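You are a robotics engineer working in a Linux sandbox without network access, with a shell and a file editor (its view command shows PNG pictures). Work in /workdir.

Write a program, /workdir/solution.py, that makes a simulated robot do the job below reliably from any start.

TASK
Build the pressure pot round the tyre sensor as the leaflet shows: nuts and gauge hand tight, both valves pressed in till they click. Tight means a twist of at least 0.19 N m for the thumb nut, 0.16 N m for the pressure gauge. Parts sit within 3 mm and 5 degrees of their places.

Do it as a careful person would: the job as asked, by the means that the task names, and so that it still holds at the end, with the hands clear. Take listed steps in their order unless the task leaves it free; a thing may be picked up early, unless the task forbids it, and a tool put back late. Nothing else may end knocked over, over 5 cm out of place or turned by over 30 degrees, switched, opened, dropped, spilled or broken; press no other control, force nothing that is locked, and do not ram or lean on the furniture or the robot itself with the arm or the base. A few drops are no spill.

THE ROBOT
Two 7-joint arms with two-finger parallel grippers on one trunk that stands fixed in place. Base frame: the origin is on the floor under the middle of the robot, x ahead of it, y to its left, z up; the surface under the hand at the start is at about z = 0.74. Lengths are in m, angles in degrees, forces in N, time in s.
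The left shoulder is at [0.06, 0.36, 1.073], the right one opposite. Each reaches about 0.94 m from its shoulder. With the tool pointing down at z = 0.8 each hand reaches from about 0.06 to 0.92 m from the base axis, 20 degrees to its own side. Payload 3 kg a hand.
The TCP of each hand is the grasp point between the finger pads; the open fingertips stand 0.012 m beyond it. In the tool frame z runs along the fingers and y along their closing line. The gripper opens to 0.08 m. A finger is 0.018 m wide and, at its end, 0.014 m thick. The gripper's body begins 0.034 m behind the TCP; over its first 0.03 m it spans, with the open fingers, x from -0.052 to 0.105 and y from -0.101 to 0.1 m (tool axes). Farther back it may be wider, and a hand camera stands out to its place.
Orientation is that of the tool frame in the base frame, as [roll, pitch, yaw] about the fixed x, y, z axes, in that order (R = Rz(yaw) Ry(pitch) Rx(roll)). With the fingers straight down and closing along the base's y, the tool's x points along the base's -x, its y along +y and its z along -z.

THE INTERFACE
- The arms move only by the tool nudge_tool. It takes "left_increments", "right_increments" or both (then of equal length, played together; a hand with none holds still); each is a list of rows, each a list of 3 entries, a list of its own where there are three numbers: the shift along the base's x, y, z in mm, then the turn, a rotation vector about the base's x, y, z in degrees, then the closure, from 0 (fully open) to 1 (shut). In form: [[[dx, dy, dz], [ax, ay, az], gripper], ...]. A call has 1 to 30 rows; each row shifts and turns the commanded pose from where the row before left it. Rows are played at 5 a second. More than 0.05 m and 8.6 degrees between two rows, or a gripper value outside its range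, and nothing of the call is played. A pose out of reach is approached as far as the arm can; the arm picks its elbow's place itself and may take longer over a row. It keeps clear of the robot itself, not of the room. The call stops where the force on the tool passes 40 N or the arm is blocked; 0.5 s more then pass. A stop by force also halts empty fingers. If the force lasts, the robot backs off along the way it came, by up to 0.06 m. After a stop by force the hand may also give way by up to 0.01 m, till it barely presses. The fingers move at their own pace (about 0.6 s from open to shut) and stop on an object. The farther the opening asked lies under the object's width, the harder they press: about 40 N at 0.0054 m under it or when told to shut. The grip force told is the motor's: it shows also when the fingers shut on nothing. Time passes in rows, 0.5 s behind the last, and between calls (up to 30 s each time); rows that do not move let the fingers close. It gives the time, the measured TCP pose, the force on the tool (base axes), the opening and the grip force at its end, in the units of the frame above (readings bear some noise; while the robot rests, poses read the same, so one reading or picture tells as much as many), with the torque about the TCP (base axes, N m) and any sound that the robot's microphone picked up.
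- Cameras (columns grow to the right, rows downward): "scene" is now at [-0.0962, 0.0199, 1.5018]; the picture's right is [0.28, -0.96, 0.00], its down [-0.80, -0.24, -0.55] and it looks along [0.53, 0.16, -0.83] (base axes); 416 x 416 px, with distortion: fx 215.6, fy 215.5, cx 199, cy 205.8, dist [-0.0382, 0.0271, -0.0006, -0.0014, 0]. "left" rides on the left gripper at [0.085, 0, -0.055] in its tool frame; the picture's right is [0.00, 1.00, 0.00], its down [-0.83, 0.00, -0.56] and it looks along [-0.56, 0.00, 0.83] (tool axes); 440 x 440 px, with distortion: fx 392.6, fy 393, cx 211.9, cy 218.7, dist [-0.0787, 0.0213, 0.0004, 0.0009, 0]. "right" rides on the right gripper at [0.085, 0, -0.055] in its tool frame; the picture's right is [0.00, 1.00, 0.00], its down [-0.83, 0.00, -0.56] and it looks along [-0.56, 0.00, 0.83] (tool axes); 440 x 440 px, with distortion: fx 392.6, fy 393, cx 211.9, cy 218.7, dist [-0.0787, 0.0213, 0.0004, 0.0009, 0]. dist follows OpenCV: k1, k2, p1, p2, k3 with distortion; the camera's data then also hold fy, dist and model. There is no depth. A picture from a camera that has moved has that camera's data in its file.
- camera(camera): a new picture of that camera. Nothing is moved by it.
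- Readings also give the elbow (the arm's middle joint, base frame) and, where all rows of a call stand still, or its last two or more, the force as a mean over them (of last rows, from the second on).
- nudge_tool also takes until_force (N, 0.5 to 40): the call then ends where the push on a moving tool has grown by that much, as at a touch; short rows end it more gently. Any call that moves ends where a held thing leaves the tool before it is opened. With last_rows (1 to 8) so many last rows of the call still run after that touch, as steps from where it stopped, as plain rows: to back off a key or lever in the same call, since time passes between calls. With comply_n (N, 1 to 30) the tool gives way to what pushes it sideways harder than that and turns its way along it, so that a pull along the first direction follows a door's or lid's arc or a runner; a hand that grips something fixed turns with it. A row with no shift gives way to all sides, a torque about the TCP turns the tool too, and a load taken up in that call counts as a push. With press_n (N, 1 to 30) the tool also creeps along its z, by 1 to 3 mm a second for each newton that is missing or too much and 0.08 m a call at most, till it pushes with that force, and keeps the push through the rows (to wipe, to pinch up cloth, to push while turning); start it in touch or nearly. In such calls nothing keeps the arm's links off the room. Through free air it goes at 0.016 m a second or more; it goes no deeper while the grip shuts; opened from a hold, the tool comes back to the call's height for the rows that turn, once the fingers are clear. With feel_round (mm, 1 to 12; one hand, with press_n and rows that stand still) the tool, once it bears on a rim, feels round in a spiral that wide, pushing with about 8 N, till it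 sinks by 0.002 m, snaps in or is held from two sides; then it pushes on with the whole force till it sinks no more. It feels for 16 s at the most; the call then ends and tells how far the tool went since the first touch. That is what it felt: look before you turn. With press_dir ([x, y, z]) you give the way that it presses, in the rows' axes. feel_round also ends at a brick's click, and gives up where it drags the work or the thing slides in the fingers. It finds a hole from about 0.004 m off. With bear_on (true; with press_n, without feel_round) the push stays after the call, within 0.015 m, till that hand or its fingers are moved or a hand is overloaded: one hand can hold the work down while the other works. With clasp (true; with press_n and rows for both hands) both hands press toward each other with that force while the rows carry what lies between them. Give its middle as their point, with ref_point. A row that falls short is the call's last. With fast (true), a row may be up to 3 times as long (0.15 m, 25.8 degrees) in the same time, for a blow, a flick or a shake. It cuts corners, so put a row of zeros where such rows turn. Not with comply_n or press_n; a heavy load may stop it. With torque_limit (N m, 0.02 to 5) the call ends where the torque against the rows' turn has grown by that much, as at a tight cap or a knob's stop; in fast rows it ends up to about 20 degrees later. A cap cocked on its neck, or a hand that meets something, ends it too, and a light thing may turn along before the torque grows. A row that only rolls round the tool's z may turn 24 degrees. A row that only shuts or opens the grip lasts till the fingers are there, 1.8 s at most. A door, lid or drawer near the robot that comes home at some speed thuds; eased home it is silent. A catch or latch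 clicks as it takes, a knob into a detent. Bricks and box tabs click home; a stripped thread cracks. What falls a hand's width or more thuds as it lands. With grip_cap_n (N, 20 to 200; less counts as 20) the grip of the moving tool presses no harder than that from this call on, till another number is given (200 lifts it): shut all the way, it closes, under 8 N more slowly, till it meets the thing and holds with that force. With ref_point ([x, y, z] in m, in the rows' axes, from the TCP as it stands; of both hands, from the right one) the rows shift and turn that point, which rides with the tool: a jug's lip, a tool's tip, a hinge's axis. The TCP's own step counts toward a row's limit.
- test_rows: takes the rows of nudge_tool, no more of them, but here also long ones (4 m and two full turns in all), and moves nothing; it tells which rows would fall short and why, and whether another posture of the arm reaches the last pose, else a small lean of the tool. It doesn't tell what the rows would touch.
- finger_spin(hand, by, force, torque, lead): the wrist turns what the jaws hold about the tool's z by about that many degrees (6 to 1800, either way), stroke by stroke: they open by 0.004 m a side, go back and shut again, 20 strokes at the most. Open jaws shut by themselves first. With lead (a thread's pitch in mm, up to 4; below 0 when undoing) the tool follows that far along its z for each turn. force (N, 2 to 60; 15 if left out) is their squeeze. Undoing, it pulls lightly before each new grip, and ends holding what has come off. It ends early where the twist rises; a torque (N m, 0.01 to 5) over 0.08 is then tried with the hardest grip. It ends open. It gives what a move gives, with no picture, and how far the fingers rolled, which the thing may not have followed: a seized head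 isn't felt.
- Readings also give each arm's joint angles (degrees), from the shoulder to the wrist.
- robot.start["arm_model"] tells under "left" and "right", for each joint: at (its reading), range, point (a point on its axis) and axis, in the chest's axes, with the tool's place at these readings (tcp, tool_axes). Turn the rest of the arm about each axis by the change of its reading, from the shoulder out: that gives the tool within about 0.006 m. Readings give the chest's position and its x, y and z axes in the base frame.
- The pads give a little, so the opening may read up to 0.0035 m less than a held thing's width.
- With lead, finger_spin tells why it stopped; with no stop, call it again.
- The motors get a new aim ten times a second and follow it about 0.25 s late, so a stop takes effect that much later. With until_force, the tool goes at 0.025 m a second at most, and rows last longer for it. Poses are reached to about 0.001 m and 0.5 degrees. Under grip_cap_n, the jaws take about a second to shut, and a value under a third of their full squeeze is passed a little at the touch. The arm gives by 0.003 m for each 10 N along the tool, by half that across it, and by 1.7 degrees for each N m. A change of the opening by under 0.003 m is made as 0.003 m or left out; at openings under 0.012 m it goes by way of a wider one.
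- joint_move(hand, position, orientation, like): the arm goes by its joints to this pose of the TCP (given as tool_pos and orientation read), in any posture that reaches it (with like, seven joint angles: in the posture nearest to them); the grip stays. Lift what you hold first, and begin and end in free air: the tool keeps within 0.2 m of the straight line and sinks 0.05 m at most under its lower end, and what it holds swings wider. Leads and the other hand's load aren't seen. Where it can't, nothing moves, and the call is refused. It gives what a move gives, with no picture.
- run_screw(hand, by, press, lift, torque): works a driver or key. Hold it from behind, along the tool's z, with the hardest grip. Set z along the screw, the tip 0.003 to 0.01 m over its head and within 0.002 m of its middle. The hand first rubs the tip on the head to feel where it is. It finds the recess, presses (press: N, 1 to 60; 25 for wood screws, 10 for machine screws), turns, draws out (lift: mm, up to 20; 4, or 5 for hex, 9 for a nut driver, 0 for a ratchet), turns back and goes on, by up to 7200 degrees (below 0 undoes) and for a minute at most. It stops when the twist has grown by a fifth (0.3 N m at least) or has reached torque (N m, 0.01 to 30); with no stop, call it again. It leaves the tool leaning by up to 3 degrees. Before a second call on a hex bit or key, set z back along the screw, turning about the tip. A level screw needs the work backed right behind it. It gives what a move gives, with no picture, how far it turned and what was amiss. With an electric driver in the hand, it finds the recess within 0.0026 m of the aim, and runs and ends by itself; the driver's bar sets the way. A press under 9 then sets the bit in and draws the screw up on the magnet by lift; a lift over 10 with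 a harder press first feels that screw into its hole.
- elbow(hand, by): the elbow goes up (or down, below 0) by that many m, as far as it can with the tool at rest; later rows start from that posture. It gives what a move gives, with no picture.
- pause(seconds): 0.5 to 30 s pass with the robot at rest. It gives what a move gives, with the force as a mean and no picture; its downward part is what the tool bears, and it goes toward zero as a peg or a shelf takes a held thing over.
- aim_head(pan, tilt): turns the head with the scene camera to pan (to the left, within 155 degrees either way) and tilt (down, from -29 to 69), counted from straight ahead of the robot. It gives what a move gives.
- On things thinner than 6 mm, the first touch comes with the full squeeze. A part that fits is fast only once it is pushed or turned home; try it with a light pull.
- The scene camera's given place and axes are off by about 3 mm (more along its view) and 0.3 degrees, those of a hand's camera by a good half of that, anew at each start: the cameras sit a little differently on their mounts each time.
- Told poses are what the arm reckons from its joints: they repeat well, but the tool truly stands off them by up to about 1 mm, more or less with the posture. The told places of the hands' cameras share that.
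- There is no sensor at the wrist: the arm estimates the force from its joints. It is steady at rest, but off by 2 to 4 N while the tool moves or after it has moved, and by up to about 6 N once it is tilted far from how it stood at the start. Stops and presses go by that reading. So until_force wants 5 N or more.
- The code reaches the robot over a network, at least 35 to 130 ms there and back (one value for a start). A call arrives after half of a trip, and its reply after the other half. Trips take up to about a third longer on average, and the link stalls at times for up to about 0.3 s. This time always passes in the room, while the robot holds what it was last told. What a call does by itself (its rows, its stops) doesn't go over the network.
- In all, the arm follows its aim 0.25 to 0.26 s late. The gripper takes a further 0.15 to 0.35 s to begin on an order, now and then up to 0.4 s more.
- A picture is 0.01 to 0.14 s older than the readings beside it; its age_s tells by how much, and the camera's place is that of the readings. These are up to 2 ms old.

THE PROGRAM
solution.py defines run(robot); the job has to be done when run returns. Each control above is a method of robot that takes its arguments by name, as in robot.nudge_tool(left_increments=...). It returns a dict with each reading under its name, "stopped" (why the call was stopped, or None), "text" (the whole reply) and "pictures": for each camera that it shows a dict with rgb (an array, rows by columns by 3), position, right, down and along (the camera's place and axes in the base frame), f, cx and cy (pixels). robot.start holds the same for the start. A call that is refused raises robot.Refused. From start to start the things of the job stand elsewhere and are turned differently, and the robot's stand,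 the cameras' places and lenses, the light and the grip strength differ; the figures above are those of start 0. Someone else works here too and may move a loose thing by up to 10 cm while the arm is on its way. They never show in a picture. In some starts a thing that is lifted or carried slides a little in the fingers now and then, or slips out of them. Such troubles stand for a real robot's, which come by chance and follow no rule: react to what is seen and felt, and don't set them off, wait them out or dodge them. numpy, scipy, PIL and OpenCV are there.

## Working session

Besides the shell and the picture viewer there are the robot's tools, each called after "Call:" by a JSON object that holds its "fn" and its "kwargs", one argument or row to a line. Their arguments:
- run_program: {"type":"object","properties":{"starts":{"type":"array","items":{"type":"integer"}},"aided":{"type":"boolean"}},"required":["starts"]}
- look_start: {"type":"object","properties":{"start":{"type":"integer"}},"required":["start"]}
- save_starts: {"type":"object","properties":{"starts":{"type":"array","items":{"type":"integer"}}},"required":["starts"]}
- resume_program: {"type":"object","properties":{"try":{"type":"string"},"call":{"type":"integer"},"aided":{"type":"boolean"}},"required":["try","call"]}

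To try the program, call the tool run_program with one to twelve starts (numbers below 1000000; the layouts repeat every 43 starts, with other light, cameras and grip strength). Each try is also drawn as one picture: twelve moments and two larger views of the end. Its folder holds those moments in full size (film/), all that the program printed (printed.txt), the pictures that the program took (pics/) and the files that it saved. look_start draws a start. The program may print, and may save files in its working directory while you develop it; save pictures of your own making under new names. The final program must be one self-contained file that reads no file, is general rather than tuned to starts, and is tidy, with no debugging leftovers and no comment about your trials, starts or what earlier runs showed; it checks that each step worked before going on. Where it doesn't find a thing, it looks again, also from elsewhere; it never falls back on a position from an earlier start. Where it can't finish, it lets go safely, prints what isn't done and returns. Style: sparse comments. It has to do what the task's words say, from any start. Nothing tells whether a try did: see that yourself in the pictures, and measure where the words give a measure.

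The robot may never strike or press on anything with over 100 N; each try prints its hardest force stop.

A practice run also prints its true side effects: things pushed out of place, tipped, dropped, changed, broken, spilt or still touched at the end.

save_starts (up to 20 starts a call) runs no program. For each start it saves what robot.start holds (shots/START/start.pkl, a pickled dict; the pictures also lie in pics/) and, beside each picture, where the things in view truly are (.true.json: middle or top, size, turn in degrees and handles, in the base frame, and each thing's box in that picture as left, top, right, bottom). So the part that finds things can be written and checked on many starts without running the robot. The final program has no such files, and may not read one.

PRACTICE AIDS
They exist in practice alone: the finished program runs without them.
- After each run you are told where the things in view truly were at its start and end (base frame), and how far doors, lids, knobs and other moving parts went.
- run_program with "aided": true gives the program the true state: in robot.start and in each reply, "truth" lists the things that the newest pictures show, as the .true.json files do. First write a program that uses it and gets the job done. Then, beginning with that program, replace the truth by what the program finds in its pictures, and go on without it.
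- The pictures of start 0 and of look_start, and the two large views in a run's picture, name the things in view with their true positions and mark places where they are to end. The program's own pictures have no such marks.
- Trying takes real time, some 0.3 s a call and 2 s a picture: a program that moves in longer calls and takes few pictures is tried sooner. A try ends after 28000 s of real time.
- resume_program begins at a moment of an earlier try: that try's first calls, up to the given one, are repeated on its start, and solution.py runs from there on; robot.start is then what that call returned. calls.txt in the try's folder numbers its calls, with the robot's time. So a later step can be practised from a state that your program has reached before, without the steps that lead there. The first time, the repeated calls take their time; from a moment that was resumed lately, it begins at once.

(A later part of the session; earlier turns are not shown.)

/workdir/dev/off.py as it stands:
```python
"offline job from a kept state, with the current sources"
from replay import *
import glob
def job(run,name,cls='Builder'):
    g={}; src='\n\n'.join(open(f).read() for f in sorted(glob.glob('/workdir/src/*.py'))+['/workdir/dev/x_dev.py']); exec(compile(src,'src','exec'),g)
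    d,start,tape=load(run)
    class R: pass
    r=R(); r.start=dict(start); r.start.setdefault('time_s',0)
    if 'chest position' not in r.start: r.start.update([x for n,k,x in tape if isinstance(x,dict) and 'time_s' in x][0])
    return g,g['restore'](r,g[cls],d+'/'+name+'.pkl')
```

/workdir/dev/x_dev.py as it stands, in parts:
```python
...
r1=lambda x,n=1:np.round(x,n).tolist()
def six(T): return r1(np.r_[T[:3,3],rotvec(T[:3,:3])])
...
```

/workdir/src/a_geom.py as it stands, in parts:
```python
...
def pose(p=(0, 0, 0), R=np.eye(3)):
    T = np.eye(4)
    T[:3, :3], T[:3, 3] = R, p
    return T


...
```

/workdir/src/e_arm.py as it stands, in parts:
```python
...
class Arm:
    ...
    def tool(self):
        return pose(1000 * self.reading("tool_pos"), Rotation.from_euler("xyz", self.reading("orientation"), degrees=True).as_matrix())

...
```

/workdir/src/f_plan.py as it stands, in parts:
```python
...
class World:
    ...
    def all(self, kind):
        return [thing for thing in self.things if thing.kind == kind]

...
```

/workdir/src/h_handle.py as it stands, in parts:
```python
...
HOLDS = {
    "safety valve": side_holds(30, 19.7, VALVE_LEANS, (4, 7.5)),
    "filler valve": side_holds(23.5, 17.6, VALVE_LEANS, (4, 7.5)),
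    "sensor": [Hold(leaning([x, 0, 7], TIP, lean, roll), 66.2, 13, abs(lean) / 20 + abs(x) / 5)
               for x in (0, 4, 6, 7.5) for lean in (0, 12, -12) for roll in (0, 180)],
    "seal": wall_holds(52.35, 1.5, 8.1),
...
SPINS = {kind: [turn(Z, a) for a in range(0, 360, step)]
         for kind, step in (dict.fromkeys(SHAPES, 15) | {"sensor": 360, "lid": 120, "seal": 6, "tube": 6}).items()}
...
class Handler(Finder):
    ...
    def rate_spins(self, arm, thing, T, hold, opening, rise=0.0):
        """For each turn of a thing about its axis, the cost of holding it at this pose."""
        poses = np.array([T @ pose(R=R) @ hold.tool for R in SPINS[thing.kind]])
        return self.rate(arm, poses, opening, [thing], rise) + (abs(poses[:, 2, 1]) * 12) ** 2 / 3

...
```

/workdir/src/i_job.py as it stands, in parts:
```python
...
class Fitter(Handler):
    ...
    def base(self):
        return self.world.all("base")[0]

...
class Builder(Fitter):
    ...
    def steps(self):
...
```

```bash
cd /workdir; for s in 95 91 1; do echo == $s; grep -vE " (fs|again|YAW0|curve|c|grip|base|roll|lower|confirm|elbow|jump|pull|lean|touch|push|depth|heard|feel) " runs/035_start$s/printed.txt | cut -c1-150; done
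```

```text
== 95
  27 leaflet 1.0 [804.6, 89.8, 740.0, -0.0, -0.0, -6.8] [795.6, 86.8, 0.0, 0.0, 0.0, -7.2]
  46 versus TRUE d=[9.8, -0.7, -27.3] tilt 0/0 yaw -90.0 z 0.804
  46 STEP 0 safety valve
  60 measure safety valve 0.83 0.7 [766.4, 77.8, 746.3, 78.2, 30.3, -12.0]
  60 versus TRUE d=[0.8, -0.1, -0.6] tilt 84/83 yaw -178.0 z 0.749
  60 restage inf 11.7 [766.4, 77.8, 746.3, 55.0, 70.1, -61.4]
 130 measure safety valve 0.86 0.71 [428.8, -160.9, 756.4, -44.1, 75.2, 48.9]
 130 versus TRUE d=[0.8, 0.2, -1.6] tilt 84/83 yaw -42.0 z 0.76
 147 fetched left 5.0 open 18.6 [7.0, 0.0, 32.7, -0.0, -111.0, -0.0]
 181 short [-3.0, -1.8, -0.2, 1.1, -0.2, 0.1] None
 202 STEP 1 filler valve
 208 measure filler valve 0.89 0.65 [432.7, -285.1, 758.0, -88.0, -16.6, 10.7]
 208 versus TRUE d=[-0.4, -0.6, -1.7] tilt 90/89 yaw -164.0 z 0.76
 208 restage inf 9.7 [432.7, -285.1, 758.0, -81.4, 59.7, 82.3]
 278 measure filler valve 0.88 0.64 [424.1, -123.9, 759.3, 76.1, 49.6, -4.9]
 278 versus TRUE d=[-0.1, -0.4, -1.0] tilt 90/90 yaw 28.0 z 0.76
 296 fetched right 8.5 open 16.7 [7.0, 0.0, 26.2, -0.0, -111.0, -0.0]
 338 STEP 2 sensor
 351 measure sensor 0.77 0.73 [516.1, 312.8, 750.7, -0.4, 0.8, 134.4]
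 351 versus TRUE d=[13.1, -14.1, -0.9] tilt 0/0 yaw 44.0 z 0.764
 366 fetched left 4.6 open 66.3 [7.5, 0.0, 19.0, 180.0, -0.0, 0.0]
 402 inspect 0.76 [-0.8, -0.6, 0.7, -0.2, 0.3, -0.1] TRUE d=[-17.3, -0.1, -0.8] tilt 0/0 yaw -90.0 z 0.79
 402 STEP 3 seal
 408 measure seal 0.89 0.74 [495.9, 462.8, 758.1, -0.5, 0.1, 0.0]
 408 versus TRUE d=[0.9, -0.2, -0.7] tilt 0/0 yaw -90.0 z 0.761
 425 fetched left 4.0 open 5.9 [0.0, 52.4, 13.5, 180.0, -0.0, 0.0]
 455 inspect 0.75 [0.1, 0.3, 0.4, 0.3, 0.1, 0.0] TRUE d=[0.7, -0.4, -0.5] tilt 0/0 yaw 96.0 z 0.769
 455 STEP 4 tube
 462 measure tube 0.63 0.51 [641.5, 318.1, 751.0, 0.1, 0.0, -0.0]
 462 versus TRUE d=[0.5, 0.1, -0.0] tilt 0/0 yaw -90.0 z 0.778
 474 fetched left 1.8 open 6.5 [0.0, 51.4, 54.0, 0.0, 180.0, 0.0]
tube: the tube slipped out of the fingers
 476 TROUBLE play < follow < travel < bring < fit_ring
 493 measure tube 0.65 0.44 [643.2, 318.6, 751.3, 0.1, 0.0, 0.0]
 493 versus TRUE d=[0.2, -0.4, 0.3] tilt 0/0 yaw -90.0 z 0.778
 504 fetched left 1.8 open 5.6 [0.0, 51.4, 54.0, 0.0, 180.0, 0.0]
 533 inspect 0.6 [1.1, 0.3, 0.4, -0.2, 0.0, -0.0] TRUE d=[0.9, 0.5, -0.2] tilt 0/0 yaw -61.0 z 0.799
 533 STEP 5 seal
 540 measure seal 0.87 0.66 [645.6, 463.3, 758.1, -0.5, -0.0, 0.0]
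 540 versus TRUE d=[0.6, 0.4, -0.7] tilt 0/0 yaw -90.0 z 0.761
 553 fetched left 0.3 open 7.4 [0.0, 52.4, 13.5, 0.0, 180.0, 0.0]
 576 inspect 0.76 [0.5, 0.1, 0.3, -0.1, -0.2, -0.0] TRUE d=[0.1, -0.3, -0.2] tilt 0/0 yaw 0.0 z 0.829
 576 STEP 6 lid
 586 measure lid 0.97 0.73 [641.5, -56.9, 758.8, 0.1, 0.1, 0.4]
 586 versus TRUE d=[-8.5, 0.1, -0.6] tilt 0/0 yaw -90.0 z 0.773
 603 fetched right 1.4 open 31.6 [0.0, 0.0, 24.0, 46.6, -173.9, -0.0]
 631 inspect 0.71 [0.0, -0.2, 0.1, -0.1, -0.1, 0.2] TRUE d=[3.3, 7.2, -0.8] tilt 0/0 yaw 151.0 z 0.846
 631 STEP 7 washer
 638 measure washer 0.87 0.71 [527.2, -73.0, 757.0, 0.1, -0.2, 0.0]
 638 versus TRUE d=[0.2, -1.0, 0.2] tilt 0/0 yaw -90.0 z 0.76
 651 fetched right 2.4 open 16.1 [0.0, 0.0, 7.5, 0.0, 180.0, 0.0]
 673 inspect 0.73 [-0.2, 1.4, -0.7, -1.2, -0.3, 0.0] TRUE d=[-1.2, -0.4, -1.4] tilt 0/1 yaw -10.0 z 0.841
 673 STEP 8 washer
 694 short [-3.4, 1.6, 2.9, 0.2, 0.1, -0.3] None
 695 measure washer 0.89 0.71 [527.2, -127.3, 757.8, 0.1, 0.2, 0.0]
 695 versus TRUE d=[0.2, -0.3, 0.2] tilt 0/0 yaw -90.0 z 0.76
 712 fetched right 2.0 open 16.7 [0.0, 0.0, 7.5, 0.0, 180.0, 0.0]
 734 inspect 0.65 [0.2, 0.6, -0.6, 0.1, 0.3, 0.0] TRUE d=[-0.3, -0.2, -0.8] tilt 0/0 yaw 59.0 z 0.841
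 734 STEP 9 washer
 742 measure washer 0.85 0.76 [526.6, -17.5, 757.8, -0.4, -0.5, 0.0]
 742 versus TRUE d=[-0.4, -0.5, 0.2] tilt 0/0 yaw -90.0 z 0.76
 754 fetched right 2.5 open 16.7 [0.0, 0.0, 7.5, 0.0, 180.0, 0.0]
 772 inspect 0.62 [-0.1, 0.4, 0.1, 0.7, 0.1, 0.0] TRUE d=[0.1, -0.9, 0.6] tilt 0/0 yaw -68.0 z 0.841
 772 STEP 10 nut
 777 measure nut 0.86 0.66 [441.0, -61.1, 749.4, -0.0, -1.2, 0.1]
 777 versus TRUE d=[-0.1, -0.1, -1.4] tilt 0/1 yaw -19.0 z 0.758
 794 fetched right 1.4 open 23.6 [0.0, 0.0, 17.0, 0.0, 180.0, 0.0]
1052 STEP 11 nut
1063 measure nut 0.88 0.6 [427.1, 51.1, 750.5, 0.6, 2.0, -0.0]
1063 versus TRUE d=[0.4, 0.0, -0.4] tilt 0/2 yaw 109.0 z 0.758
1078 fetched left 1.4 open 24.8 [0.0, 0.0, 17.0, 0.0, 180.0, 0.0]
1334 STEP 12 nut
1340 measure nut 0.81 0.63 [406.0, 147.1, 750.6, -1.1, 0.4, 0.1]
1340 versus TRUE d=[1.0, 0.2, -0.2] tilt 0/1 yaw -125.0 z 0.758
1356 fetched left 1.9 open 25.1 [0.0, 0.0, 17.0, 0.0, 180.0, 0.0]
1559 inspect 0.54 [-0.3, 0.2, 0.2, 1.4, -1.7, 0.0] TRUE d=[1.2, -0.5, -0.3] tilt 0/1 yaw 117.0 z 0.85
1603 inspect 0.53 [-0.5, 0.6, -0.4, 3.5, -0.0, -0.0] TRUE d=[0.9, 0.6, -0.5] tilt 0/3 yaw -36.0 z 0.85
1638 inspect 0.57 [-0.7, 0.6, -0.4, 2.1, 0.4, -0.0] TRUE d=[-0.7, 0.1, 0.1] tilt 0/2 yaw -123.0 z 0.85
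1668 STEP 13 gauge
1672 measure gauge 0.9 0.53 [657.1, -197.2, 755.6, -0.1, 0.1, 0.0]
1672 versus TRUE d=[-0.9, -0.1, -0.5] tilt 0/0 yaw -90.0 z 0.776
1687 fetched right 1.0 open 48.7 [0.0, 0.0, 35.0, 0.0, 180.0, 0.0]
1872 inspect 0.59 [-0.1, 0.4, -0.4, 0.2, -0.2, -0.0] TRUE d=[-1.0, 0.1, 0.1] tilt 0/0 yaw 92.0 z 0.87
The pot is built.
== 91
  25 leaflet 1.0 [798.1, 70.1, 740.0, -0.0, -0.0, -4.3] [791.1, 73.1, 0.0, 0.0, 0.0, -4.5]
  44 versus TRUE d=[9.4, -0.2, -27.9] tilt 0/0 yaw -90.0 z 0.804
  44 STEP 0 safety valve
  53 measure safety valve 0.8 0.73 [518.1, -386.7, 757.2, -83.3, 5.5, 9.1]
  53 versus TRUE d=[0.5, -0.3, -0.7] tilt 84/83 yaw -46.0 z 0.76
  69 fetched right 6.5 open 18.2 [7.3, 0.0, 31.8, -0.0, -104.0, -0.0]
 124 STEP 1 filler valve
 138 measure filler valve 0.88 0.66 [492.4, -330.9, 758.2, 18.4, -87.8, -0.4]
 138 versus TRUE d=[0.2, 0.3, -1.6] tilt 90/89 yaw 102.0 z 0.76
 138 restage inf 10.4 [492.4, -330.9, 758.2, 120.9, 12.2, -121.5]
 204 measure filler valve 0.89 0.68 [439.1, -179.3, 759.3, 4.1, 89.8, 4.4]
 204 versus TRUE d=[0.8, -0.2, -0.6] tilt 90/89 yaw -89.0 z 0.76
 219 fetched right 6.5 open 16.6 [7.0, 0.0, 26.2, -0.0, -111.0, -0.0]
 268 STEP 2 sensor
 282 measure sensor 0.74 0.66 [484.3, 209.4, 749.9, 0.4, -0.4, -0.1]
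 282 versus TRUE d=[-17.8, 0.3, -1.7] tilt 0/0 yaw -90.0 z 0.764
 293 fetched left 5.3 open 66.0 [6.0, 0.0, 19.0, 0.0, 180.0, 0.0]
 309 inspect 0.68 [0.2, 0.7, 0.4, 0.2, 0.1, 0.1] TRUE d=[-18.5, 0.8, -1.1] tilt 0/0 yaw -90.0 z 0.79
 309 STEP 3 seal
 316 measure seal 0.88 0.71 [499.4, 354.4, 758.0, -0.3, 0.0, 0.0]
 316 versus TRUE d=[0.4, 0.4, -0.8] tilt 0/0 yaw -90.0 z 0.761
 328 fetched left 4.3 open 7.3 [0.0, 52.4, 13.5, 0.0, 180.0, 0.0]
 357 inspect 0.62 [-0.6, 0.6, 0.3, 0.5, -0.1, -0.0] TRUE d=[0.1, 0.3, -0.3] tilt 0/0 yaw -132.0 z 0.769
 357 STEP 4 tube
 364 measure tube 0.69 0.59 [643.1, 184.9, 750.8, -0.0, -0.0, -0.1]
 364 versus TRUE d=[0.0, -0.1, -0.2] tilt 0/0 yaw -73.0 z 0.778
 377 fetched left 2.1 open 6.2 [0.0, 51.4, 54.0, 0.0, 180.0, 0.0]
 405 inspect 0.49 [0.7, -0.4, 0.5, -0.5, -0.2, 0.0] TRUE d=[0.8, 0.7, -0.5] tilt 0/0 yaw -49.0 z 0.799
 405 STEP 5 seal
 412 measure seal 0.87 0.75 [649.4, 354.0, 758.4, -0.2, 0.0, -0.0]
 412 versus TRUE d=[0.4, -0.0, -0.4] tilt 0/0 yaw -90.0 z 0.761
 427 fetched left 0.6 open 6.0 [0.0, 52.4, 13.5, 0.0, 180.0, 0.0]
 455 inspect 0.68 [-2.5, -1.2, 0.1, 0.1, 0.0, 0.0] TRUE d=[0.1, 0.6, -0.3] tilt 0/0 yaw 41.0 z 0.829
 455 STEP 6 lid
 476 measure lid 0.97 0.74 [643.1, -166.5, 759.1, -0.0, -0.3, -0.2]
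 476 versus TRUE d=[-7.0, -0.5, -0.3] tilt 0/0 yaw -90.0 z 0.773
 493 fetched right 1.1 open 30.4 [0.0, 0.0, 24.0, 68.9, -166.3, -0.0]
 516 inspect 0.72 [0.1, -0.2, 0.1, -0.2, 0.1, 0.1] TRUE d=[4.8, 7.1, -0.4] tilt 0/0 yaw 150.0 z 0.846
 516 STEP 7 washer
 524 measure washer 0.79 0.64 [528.1, -126.2, 758.2, 0.3, -0.1, -0.0]
 524 versus TRUE d=[0.1, -0.2, 0.2] tilt 0/0 yaw -90.0 z 0.76
 536 fetched right 2.1 open 16.1 [0.0, 0.0, 7.5, 0.0, 180.0, 0.0]
 554 inspect 0.72 [-0.0, 0.3, 0.1, 0.8, 0.1, 0.0] TRUE d=[0.3, 0.2, 0.2] tilt 0/1 yaw -98.0 z 0.841
 554 STEP 8 washer
 560 measure washer 0.85 0.71 [527.7, -181.1, 758.3, -0.0, -0.7, -0.0]
 560 versus TRUE d=[0.7, -0.1, 0.2] tilt 0/0 yaw -90.0 z 0.76
 570 fetched right 1.8 open 17.2 [0.0, 0.0, 7.5, 0.0, 180.0, 0.0]
 591 inspect 0.63 [0.0, 0.7, -0.4, 0.3, -1.9, 0.0] TRUE d=[-0.3, 0.3, 0.1] tilt 0/2 yaw -180.0 z 0.841
 591 STEP 9 washer
 597 measure washer 0.93 0.78 [527.6, -236.1, 758.2, -0.6, 0.4, -0.0]
 597 versus TRUE d=[0.6, -0.1, 0.2] tilt 0/0 yaw -90.0 z 0.76
 608 fetched right 2.3 open 16.1 [0.0, 0.0, 7.5, 0.0, 180.0, 0.0]
 625 inspect 0.7 [0.5, 0.9, -0.1, 0.8, -0.7, 0.0] TRUE d=[-0.0, -0.1, 0.1] tilt 0/1 yaw -71.0 z 0.841
 625 STEP 10 nut
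 633 short [1.6, 1.4, 3.2, 0.1, 0.0, -0.1] None
 638 measure nut 0.84 0.54 [463.6, -85.3, 750.6, -0.5, 1.1, -0.0]
 638 versus TRUE d=[-0.3, 0.7, -0.2] tilt 0/1 yaw 40.0 z 0.758
 656 fetched left 1.9 open 25.0 [0.0, 0.0, 17.0, 0.0, 180.0, 0.0]
 906 STEP 11 nut
 911 measure nut 0.87 0.64 [415.6, 140.8, 751.0, 0.1, -1.7, -0.1]
 911 versus TRUE d=[1.4, 0.8, 0.2] tilt 0/1 yaw -81.0 z 0.758
 929 fetched left 1.8 open 24.7 [0.0, 0.0, 17.0, 0.0, 180.0, 0.0]
1180 STEP 12 nut
1191 measure nut 0.91 0.57 [393.6, -193.6, 745.9, -1.6, -51.1, 4.8]
1191 versus TRUE d=[0.0, 0.3, -0.7] tilt 52/51 yaw 76.0 z 0.751
1191 restage inf 3.0 [393.6, -193.6, 745.9, 77.4, 0.5, -161.8]
1241 measure nut 0.81 0.61 [438.4, -152.8, 750.8, -0.4, 0.5, -0.0]
1241 versus TRUE d=[0.4, 0.2, -0.1] tilt 0/0 yaw 157.0 z 0.758
1256 fetched right 1.5 open 25.0 [0.0, 0.0, 17.0, 0.0, 180.0, 0.0]
1465 inspect 0.64 [-0.1, -0.8, 0.6, -3.3, -1.5, 0.0] TRUE d=[0.3, -0.7, 0.6] tilt 0/3 yaw 101.0 z 0.85
1496 inspect 0.52 [0.6, 0.6, -0.9, 2.4, -2.5, -0.0] TRUE d=[0.7, -0.1, -0.9] tilt 0/3 yaw -76.0 z 0.85
1527 inspect 0.58 [-0.2, -0.9, 0.3, -3.4, 0.8, -0.0] TRUE d=[0.4, -0.5, 0.4] tilt 0/3 yaw -48.0 z 0.85
1552 STEP 13 gauge
1556 measure gauge 0.95 0.75 [656.9, -306.7, 755.8, 0.2, 0.1, 0.0]
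1556 versus TRUE d=[-0.0, 0.3, -0.3] tilt 0/0 yaw -90.0 z 0.776
1571 fetched right 0.7 open 48.6 [0.0, 0.0, 35.0, 0.0, 180.0, 0.0]
1754 inspect 0.56 [0.4, -0.0, -0.5, -0.2, -0.1, 0.0] TRUE d=[0.5, 0.5, -0.0] tilt 0/0 yaw 175.0 z 0.87
The pot is built.
== 1
  27 leaflet 1.0 [888.9, 51.1, 740.0, -0.0, 0.0, 6.0] [888.9, 55.1, 0.0, 0.0, 0.0, 4.4]
  46 versus TRUE d=[9.4, -1.3, -28.1] tilt 0/0 yaw -91.0 z 0.804
  46 STEP 0 safety valve
  57 measure safety valve 0.89 0.67 [585.8, -200.3, 757.1, 39.5, -73.1, -0.8]
  57 versus TRUE d=[-0.5, 0.1, -0.7] tilt 84/83 yaw 27.0 z 0.76
  71 fetched right 3.5 open 18.4 [7.0, 0.0, 32.7, -0.0, -111.0, -0.0]
 105 short [-2.1, 0.7, 2.7, -1.0, 0.1, 0.4] None
 135 STEP 1 filler valve
 148 measure filler valve 0.89 0.68 [480.0, -331.5, 759.1, -59.4, 67.6, -8.3]
 148 versus TRUE d=[0.1, 0.4, -0.9] tilt 90/89 yaw -53.0 z 0.76
 170 fetched right 8.5 open 16.5 [7.0, 0.0, 26.2, -0.0, -111.0, -0.0]
 222 STEP 2 sensor
 236 measure sensor 0.7 0.76 [578.6, 210.8, 750.6, -0.4, 0.8, 155.0]
 236 versus TRUE d=[15.5, -8.1, -1.0] tilt 0/0 yaw 65.0 z 0.764
 250 fetched left 5.3 open 66.1 [7.5, 0.0, 19.0, 180.0, -0.0, 0.0]
 275 inspect 0.74 [0.2, 0.2, 0.1, 0.1, -0.2, -0.1] TRUE d=[-19.0, 0.2, -1.2] tilt 0/0 yaw -91.0 z 0.79
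 275 STEP 3 seal
 283 measure seal 0.87 0.7 [584.4, 396.7, 758.0, -0.2, 0.3, -0.0]
 283 versus TRUE d=[-0.6, -0.3, -0.8] tilt 0/0 yaw -91.0 z 0.761
 291 short [-1.8, 3.5, 0.7, -0.1, 0.2, -0.1] None
 302 fetched left 4.2 open 5.8 [0.0, 52.4, 13.5, 180.0, -0.0, 0.0]
seal: the seal slipped out of the fingers
 303 TROUBLE play < follow < travel < bring < fit_ring
 323 measure seal 0.87 0.77 [607.7, 392.3, 758.2, 5.8, 5.0, -0.4]
 323 versus TRUE d=[-1.1, 0.0, -0.7] tilt 8/7 yaw -95.0 z 0.761
 338 fetched left 4.4 open 7.6 [0.0, 52.4, 13.5, 180.0, -0.0, 0.0]
 366 inspect 0.66 [0.5, 0.7, 0.3, 0.4, 0.4, -0.0] TRUE d=[-0.4, -0.0, -0.4] tilt 0/0 yaw -123.0 z 0.769
 366 STEP 4 tube
 373 measure tube 0.7 0.49 [716.6, 233.3, 750.3, 0.2, 0.2, -0.1]
 373 versus TRUE d=[-1.3, 0.2, -0.7] tilt 0/0 yaw 6.0 z 0.778
 386 fetched left 2.0 open 5.1 [0.0, 51.4, 54.0, 0.0, 180.0, 0.0]
 417 inspect 0.56 [-1.3, -0.9, 0.5, -0.3, 0.5, -0.0] TRUE d=[-1.5, -0.1, -0.5] tilt 0/0 yaw 24.0 z 0.799
 417 STEP 5 seal
 424 measure seal 0.86 0.81 [734.0, 395.6, 758.6, 0.3, 0.1, -0.0]
 424 versus TRUE d=[-1.0, 0.6, -0.2] tilt 0/0 yaw -91.0 z 0.761
 437 fetched left 0.5 open 6.5 [0.0, 52.4, 13.5, 0.0, 180.0, 0.0]
 462 inspect 0.76 [-0.4, -1.1, 0.2, -0.1, -0.2, -0.0] TRUE d=[-1.3, -0.1, -0.6] tilt 0/0 yaw -79.0 z 0.829
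 462 STEP 6 lid
 473 measure lid 0.98 0.67 [725.0, -124.3, 758.8, 0.1, 0.0, -0.6]
 473 versus TRUE d=[-8.0, 0.6, -0.6] tilt 0/0 yaw -91.0 z 0.773
 488 fetched right 1.2 open 31.6 [0.0, 0.0, 24.0, 142.8, -109.6, 0.0]
lid: the lid slipped out of the fingers
 489 TROUBLE play < follow < travel < bring < fit_on_rods
 506 measure lid 0.97 0.67 [720.1, -114.9, 759.1, 0.2, 0.1, 3.3]
 506 versus TRUE d=[-7.8, 0.1, -0.3] tilt 0/0 yaw -87.0 z 0.773
 520 fetched right 1.2 open 31.0 [0.0, 0.0, 24.0, 0.0, 180.0, 0.0]
 548 inspect 0.63 [0.1, -0.1, -0.1, -0.0, -0.2, -0.3] TRUE d=[4.1, 7.4, -0.8] tilt 0/0 yaw 149.0 z 0.846
 548 STEP 7 washer
 554 measure washer 0.83 0.73 [610.2, -138.8, 757.8, 0.6, 0.7, -0.0]
 554 versus TRUE d=[0.2, 0.2, 0.2] tilt 0/0 yaw -91.0 z 0.76
 569 fetched right 2.1 open 17.3 [0.0, 0.0, 7.5, 0.0, 180.0, 0.0]
 588 inspect 0.69 [0.1, -0.3, 0.1, 0.0, -0.6, -0.0] TRUE d=[0.8, 0.1, 0.1] tilt 0/0 yaw -75.0 z 0.841
 588 STEP 8 washer
 596 measure washer 0.82 0.84 [610.6, -83.3, 758.0, -0.1, -0.1, 0.0]
 596 versus TRUE d=[0.6, 0.7, 0.2] tilt 0/0 yaw -91.0 z 0.76
 607 fetched right 1.9 open 16.1 [0.0, 0.0, 7.5, 0.0, 180.0, 0.0]
 626 inspect 0.66 [0.6, -0.1, -0.6, -0.9, -1.0, -0.0] TRUE d=[0.1, 1.1, -0.2] tilt 0/1 yaw -53.0 z 0.841
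 626 STEP 9 washer
 632 measure washer 0.84 0.76 [609.4, -193.2, 758.3, -0.1, -0.6, 0.0]
 632 versus TRUE d=[0.4, 0.8, 0.2] tilt 0/0 yaw -91.0 z 0.76
 648 fetched right 1.7 open 16.1 [0.0, 0.0, 7.5, 0.0, 180.0, 0.0]
 669 inspect 0.57 [-0.6, -0.3, 0.7, -0.4, -0.5, -0.0] TRUE d=[-0.2, -0.1, 1.3] tilt 0/0 yaw -67.0 z 0.841
 669 STEP 10 nut
 677 measure nut 0.69 0.47 [517.2, -7.3, 750.6, -4.3, -1.7, 0.3]
 677 versus TRUE d=[0.0, 0.2, -0.3] tilt 0/4 yaw 40.0 z 0.758
 697 fetched right 2.9 open 23.6 [0.0, 0.0, 17.0, 0.0, 180.0, 0.0]
 959 STEP 11 nut
 964 measure nut 0.78 0.53 [497.5, -247.7, 751.0, 0.8, 0.6, 0.0]
 964 versus TRUE d=[-0.4, 0.2, 0.2] tilt 0/1 yaw 89.0 z 0.758
 982 fetched right 1.0 open 23.8 [0.0, 0.0, 17.0, 0.0, 180.0, 0.0]
1238 STEP 12 nut
1244 measure nut 0.81 0.5 [652.0, -308.0, 751.3, -3.7, -0.4, -0.6]
1244 versus TRUE d=[-0.0, -0.5, 0.4] tilt 0/3 yaw 127.0 z 0.758
1259 fetched right 0.8 open 23.6 [0.0, 0.0, 17.0, 0.0, 180.0, 0.0]
1465 inspect 0.55 [-0.8, -0.2, -0.4, 1.2, 0.7, 0.0] TRUE d=[-0.4, 0.6, -0.4] tilt 0/1 yaw 13.0 z 0.85
1499 inspect 0.55 [0.3, -0.6, -0.7, -0.8, -2.8, 0.0] TRUE d=[-0.3, 0.1, -0.7] tilt 0/2 yaw 146.0 z 0.85
1537 inspect 0.58 [-0.0, -1.0, -0.4, -1.9, -0.8, -0.0] TRUE d=[1.2, -0.7, 0.4] tilt 0/2 yaw -114.0 z 0.85
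1564 STEP 13 gauge
1569 measure gauge 0.97 0.86 [738.6, -264.9, 756.8, 0.0, 0.3, 0.0]
1569 versus TRUE d=[-0.3, 0.1, 0.7] tilt 0/0 yaw -91.0 z 0.776
1581 fetched right 0.8 open 48.9 [0.0, 0.0, 35.0, 0.0, 180.0, 0.0]
1764 inspect 0.59 [0.2, 0.7, -0.6, 0.8, -0.2, -0.0] TRUE d=[0.2, 0.3, 0.3] tilt 0/0 yaw -68.0 z 0.87
The pot is built.
```

```bash
cd /workdir/dev
python3 - <<'E'
from off import *
import numpy as np,time
g,j=job('035_start3','k00_step'); globals().update(g)
w=j.world
print('board',six(w.board),'leaflet',six(w.leaflet),'base',six(j.base.T))
for step in (0,1):
  kind=j.steps()[step][1]; v=w.all(kind)[0]
  goal=j.base.T@pose(j.steps()[step][2]); print(kind,r1(goal[:3,3]))
  for h in HOLDS[kind]:
    if h.gape-h.width<10: continue
    out=[]
    for arm in j.arms:
        c=j.rate_spins(arm,v,goal,h,h.width+6,25); T=goal@pose(R=SPINS[kind][c.argmin()])@h.tool
        out.append((arm.name,r1(c.min()),int(np.isfinite(c).sum()),r1(T[:3,2],1) if np.isfinite(c.min()) else ''))
    print(r1(np.degrees(np.arctan2(-h.tool[0,2],-h.tool[2,2]))),r1(h.cost),out)
E
```

```text
REPLAY OFF right [-165.8, 323.4, 60.4, 0.0, -0.1, 0.1]
REPLAY OFF left [-88.6, 155.3, -150.9, 1.3, 4.9, 29.9]
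board [612.7, 177.9, 751.0, -0.0, 0.0, -0.5] leaflet [841.3, 152.1, 740.0, 0.0, 0.0, -6.7] base [606.3, 189.2, 749.7, 0.3, -0.2, 175.1]
safety valve [688.8, 237.3, 767.8]
-0.0 0.5 [('right', inf, 0, ''), ('left', 0.0, 9, [-0.0, 0.0, -1.0])]
-0.0 0.9 [('right', inf, 0, ''), ('left', 0.0, 9, [-0.0, 0.0, -1.0])]
20.0 0.9 [('right', inf, 0, ''), ('left', 0.0, 10, [-0.3, 0.0, -0.9])]
20.0 1.4 [('right', inf, 0, ''), ('left', 0.0, 10, [-0.3, 0.0, -0.9])]
-20.0 0.9 [('right', inf, 0, ''), ('left', 0.3, 6, [-0.3, 0.0, -0.9])]
-20.0 1.4 [('right', inf, 0, ''), ('left', 0.0, 8, [-0.3, 0.0, -0.9])]
50.0 1.6 [('right', inf, 0, ''), ('left', inf, 0, '')]
50.0 2.0 [('right', inf, 0, ''), ('left', inf, 0, '')]
57.0 1.8 [('right', inf, 0, ''), ('left', inf, 0, '')]
57.0 2.2 [('right', inf, 0, ''), ('left', inf, 0, '')]
63.0 1.9 [('right', inf, 0, ''), ('left', inf, 0, '')]
63.0 2.3 [('right', inf, 0, ''), ('left', inf, 0, '')]
69.0 2.0 [('right', inf, 0, ''), ('left', inf, 0, '')]
69.0 2.5 [('right', inf, 0, ''), ('left', inf, 0, '')]
76.0 2.2 [('right', inf, 0, ''), ('left', inf, 0, '')]
76.0 2.6 [('right', inf, 0, ''), ('left', inf, 0, '')]
90.0 2.5 [('right', inf, 0, ''), ('left', inf, 0, '')]
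90.0 2.9 [('right', inf, 0, ''), ('left', inf, 0, '')]
-50.0 1.6 [('right', inf, 0, ''), ('left', inf, 0, '')]
-50.0 2.0 [('right', inf, 0, ''), ('left', inf, 0, '')]
filler valve [679.5, 127.7, 767.5]
-0.0 0.5 [('right', 0.3, 10, [-0.0, 0.0, -1.0]), ('left', 0.0, 10, [-0.0, 0.0, -1.0])]
-0.0 0.9 [('right', 0.3, 10, [-0.0, 0.0, -1.0]), ('left', 0.0, 10, [-0.0, 0.0, -1.0])]
20.0 0.9 [('right', 0.3, 3, [-0.1, 0.3, -0.9]), ('left', 0.0, 10, [-0.3, 0.1, -0.9])]
20.0 1.4 [('right', 0.2, 3, [-0.1, 0.3, -0.9]), ('left', 0.0, 10, [-0.3, 0.2, -0.9])]
-20.0 0.9 [('right', 0.1, 3, [-0.1, 0.3, -0.9]), ('left', 0.4, 8, [-0.3, 0.0, -0.9])]
-20.0 1.4 [('right', 0.0, 3, [-0.1, 0.3, -0.9]), ('left', 0.2, 8, [-0.3, 0.0, -0.9])]
50.0 1.6 [('right', 2.2, 3, [-0.1, 0.8, -0.6]), ('left', 2.3, 3, [0.1, 0.8, -0.6])]
50.0 2.0 [('right', 0.1, 4, [0.1, 0.8, -0.6]), ('left', 0.1, 4, [0.1, 0.8, -0.6])]
57.0 1.8 [('right', 1.3, 4, [-0.1, 0.8, -0.5]), ('left', 1.4, 2, [0.1, 0.8, -0.5])]
57.0 2.2 [('right', 0.4, 4, [-0.1, 0.8, -0.5]), ('left', 0.6, 2, [0.1, 0.8, -0.5])]
63.0 1.9 [('right', 2.0, 4, [-0.2, 0.9, -0.5]), ('left', 3.3, 2, [0.3, 0.8, -0.5])]
63.0 2.3 [('right', 1.9, 4, [-0.2, 0.9, -0.5]), ('left', 3.3, 2, [0.3, 0.8, -0.5])]
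69.0 2.0 [('right', inf, 0, ''), ('left', 3.8, 1, [0.5, 0.8, -0.4])]
69.0 2.5 [('right', inf, 0, ''), ('left', 3.8, 1, [0.5, 0.8, -0.4])]
76.0 2.2 [('right', inf, 0, ''), ('left', inf, 0, '')]
76.0 2.6 [('right', inf, 0, ''), ('left', inf, 0, '')]
90.0 2.5 [('right', inf, 0, ''), ('left', inf, 0, '')]
90.0 2.9 [('right', inf, 0, ''), ('left', inf, 0, '')]
-50.0 1.6 [('right', inf, 0, ''), ('left', inf, 0, '')]
-50.0 2.0 [('right', inf, 0, ''), ('left', inf, 0, '')]
```

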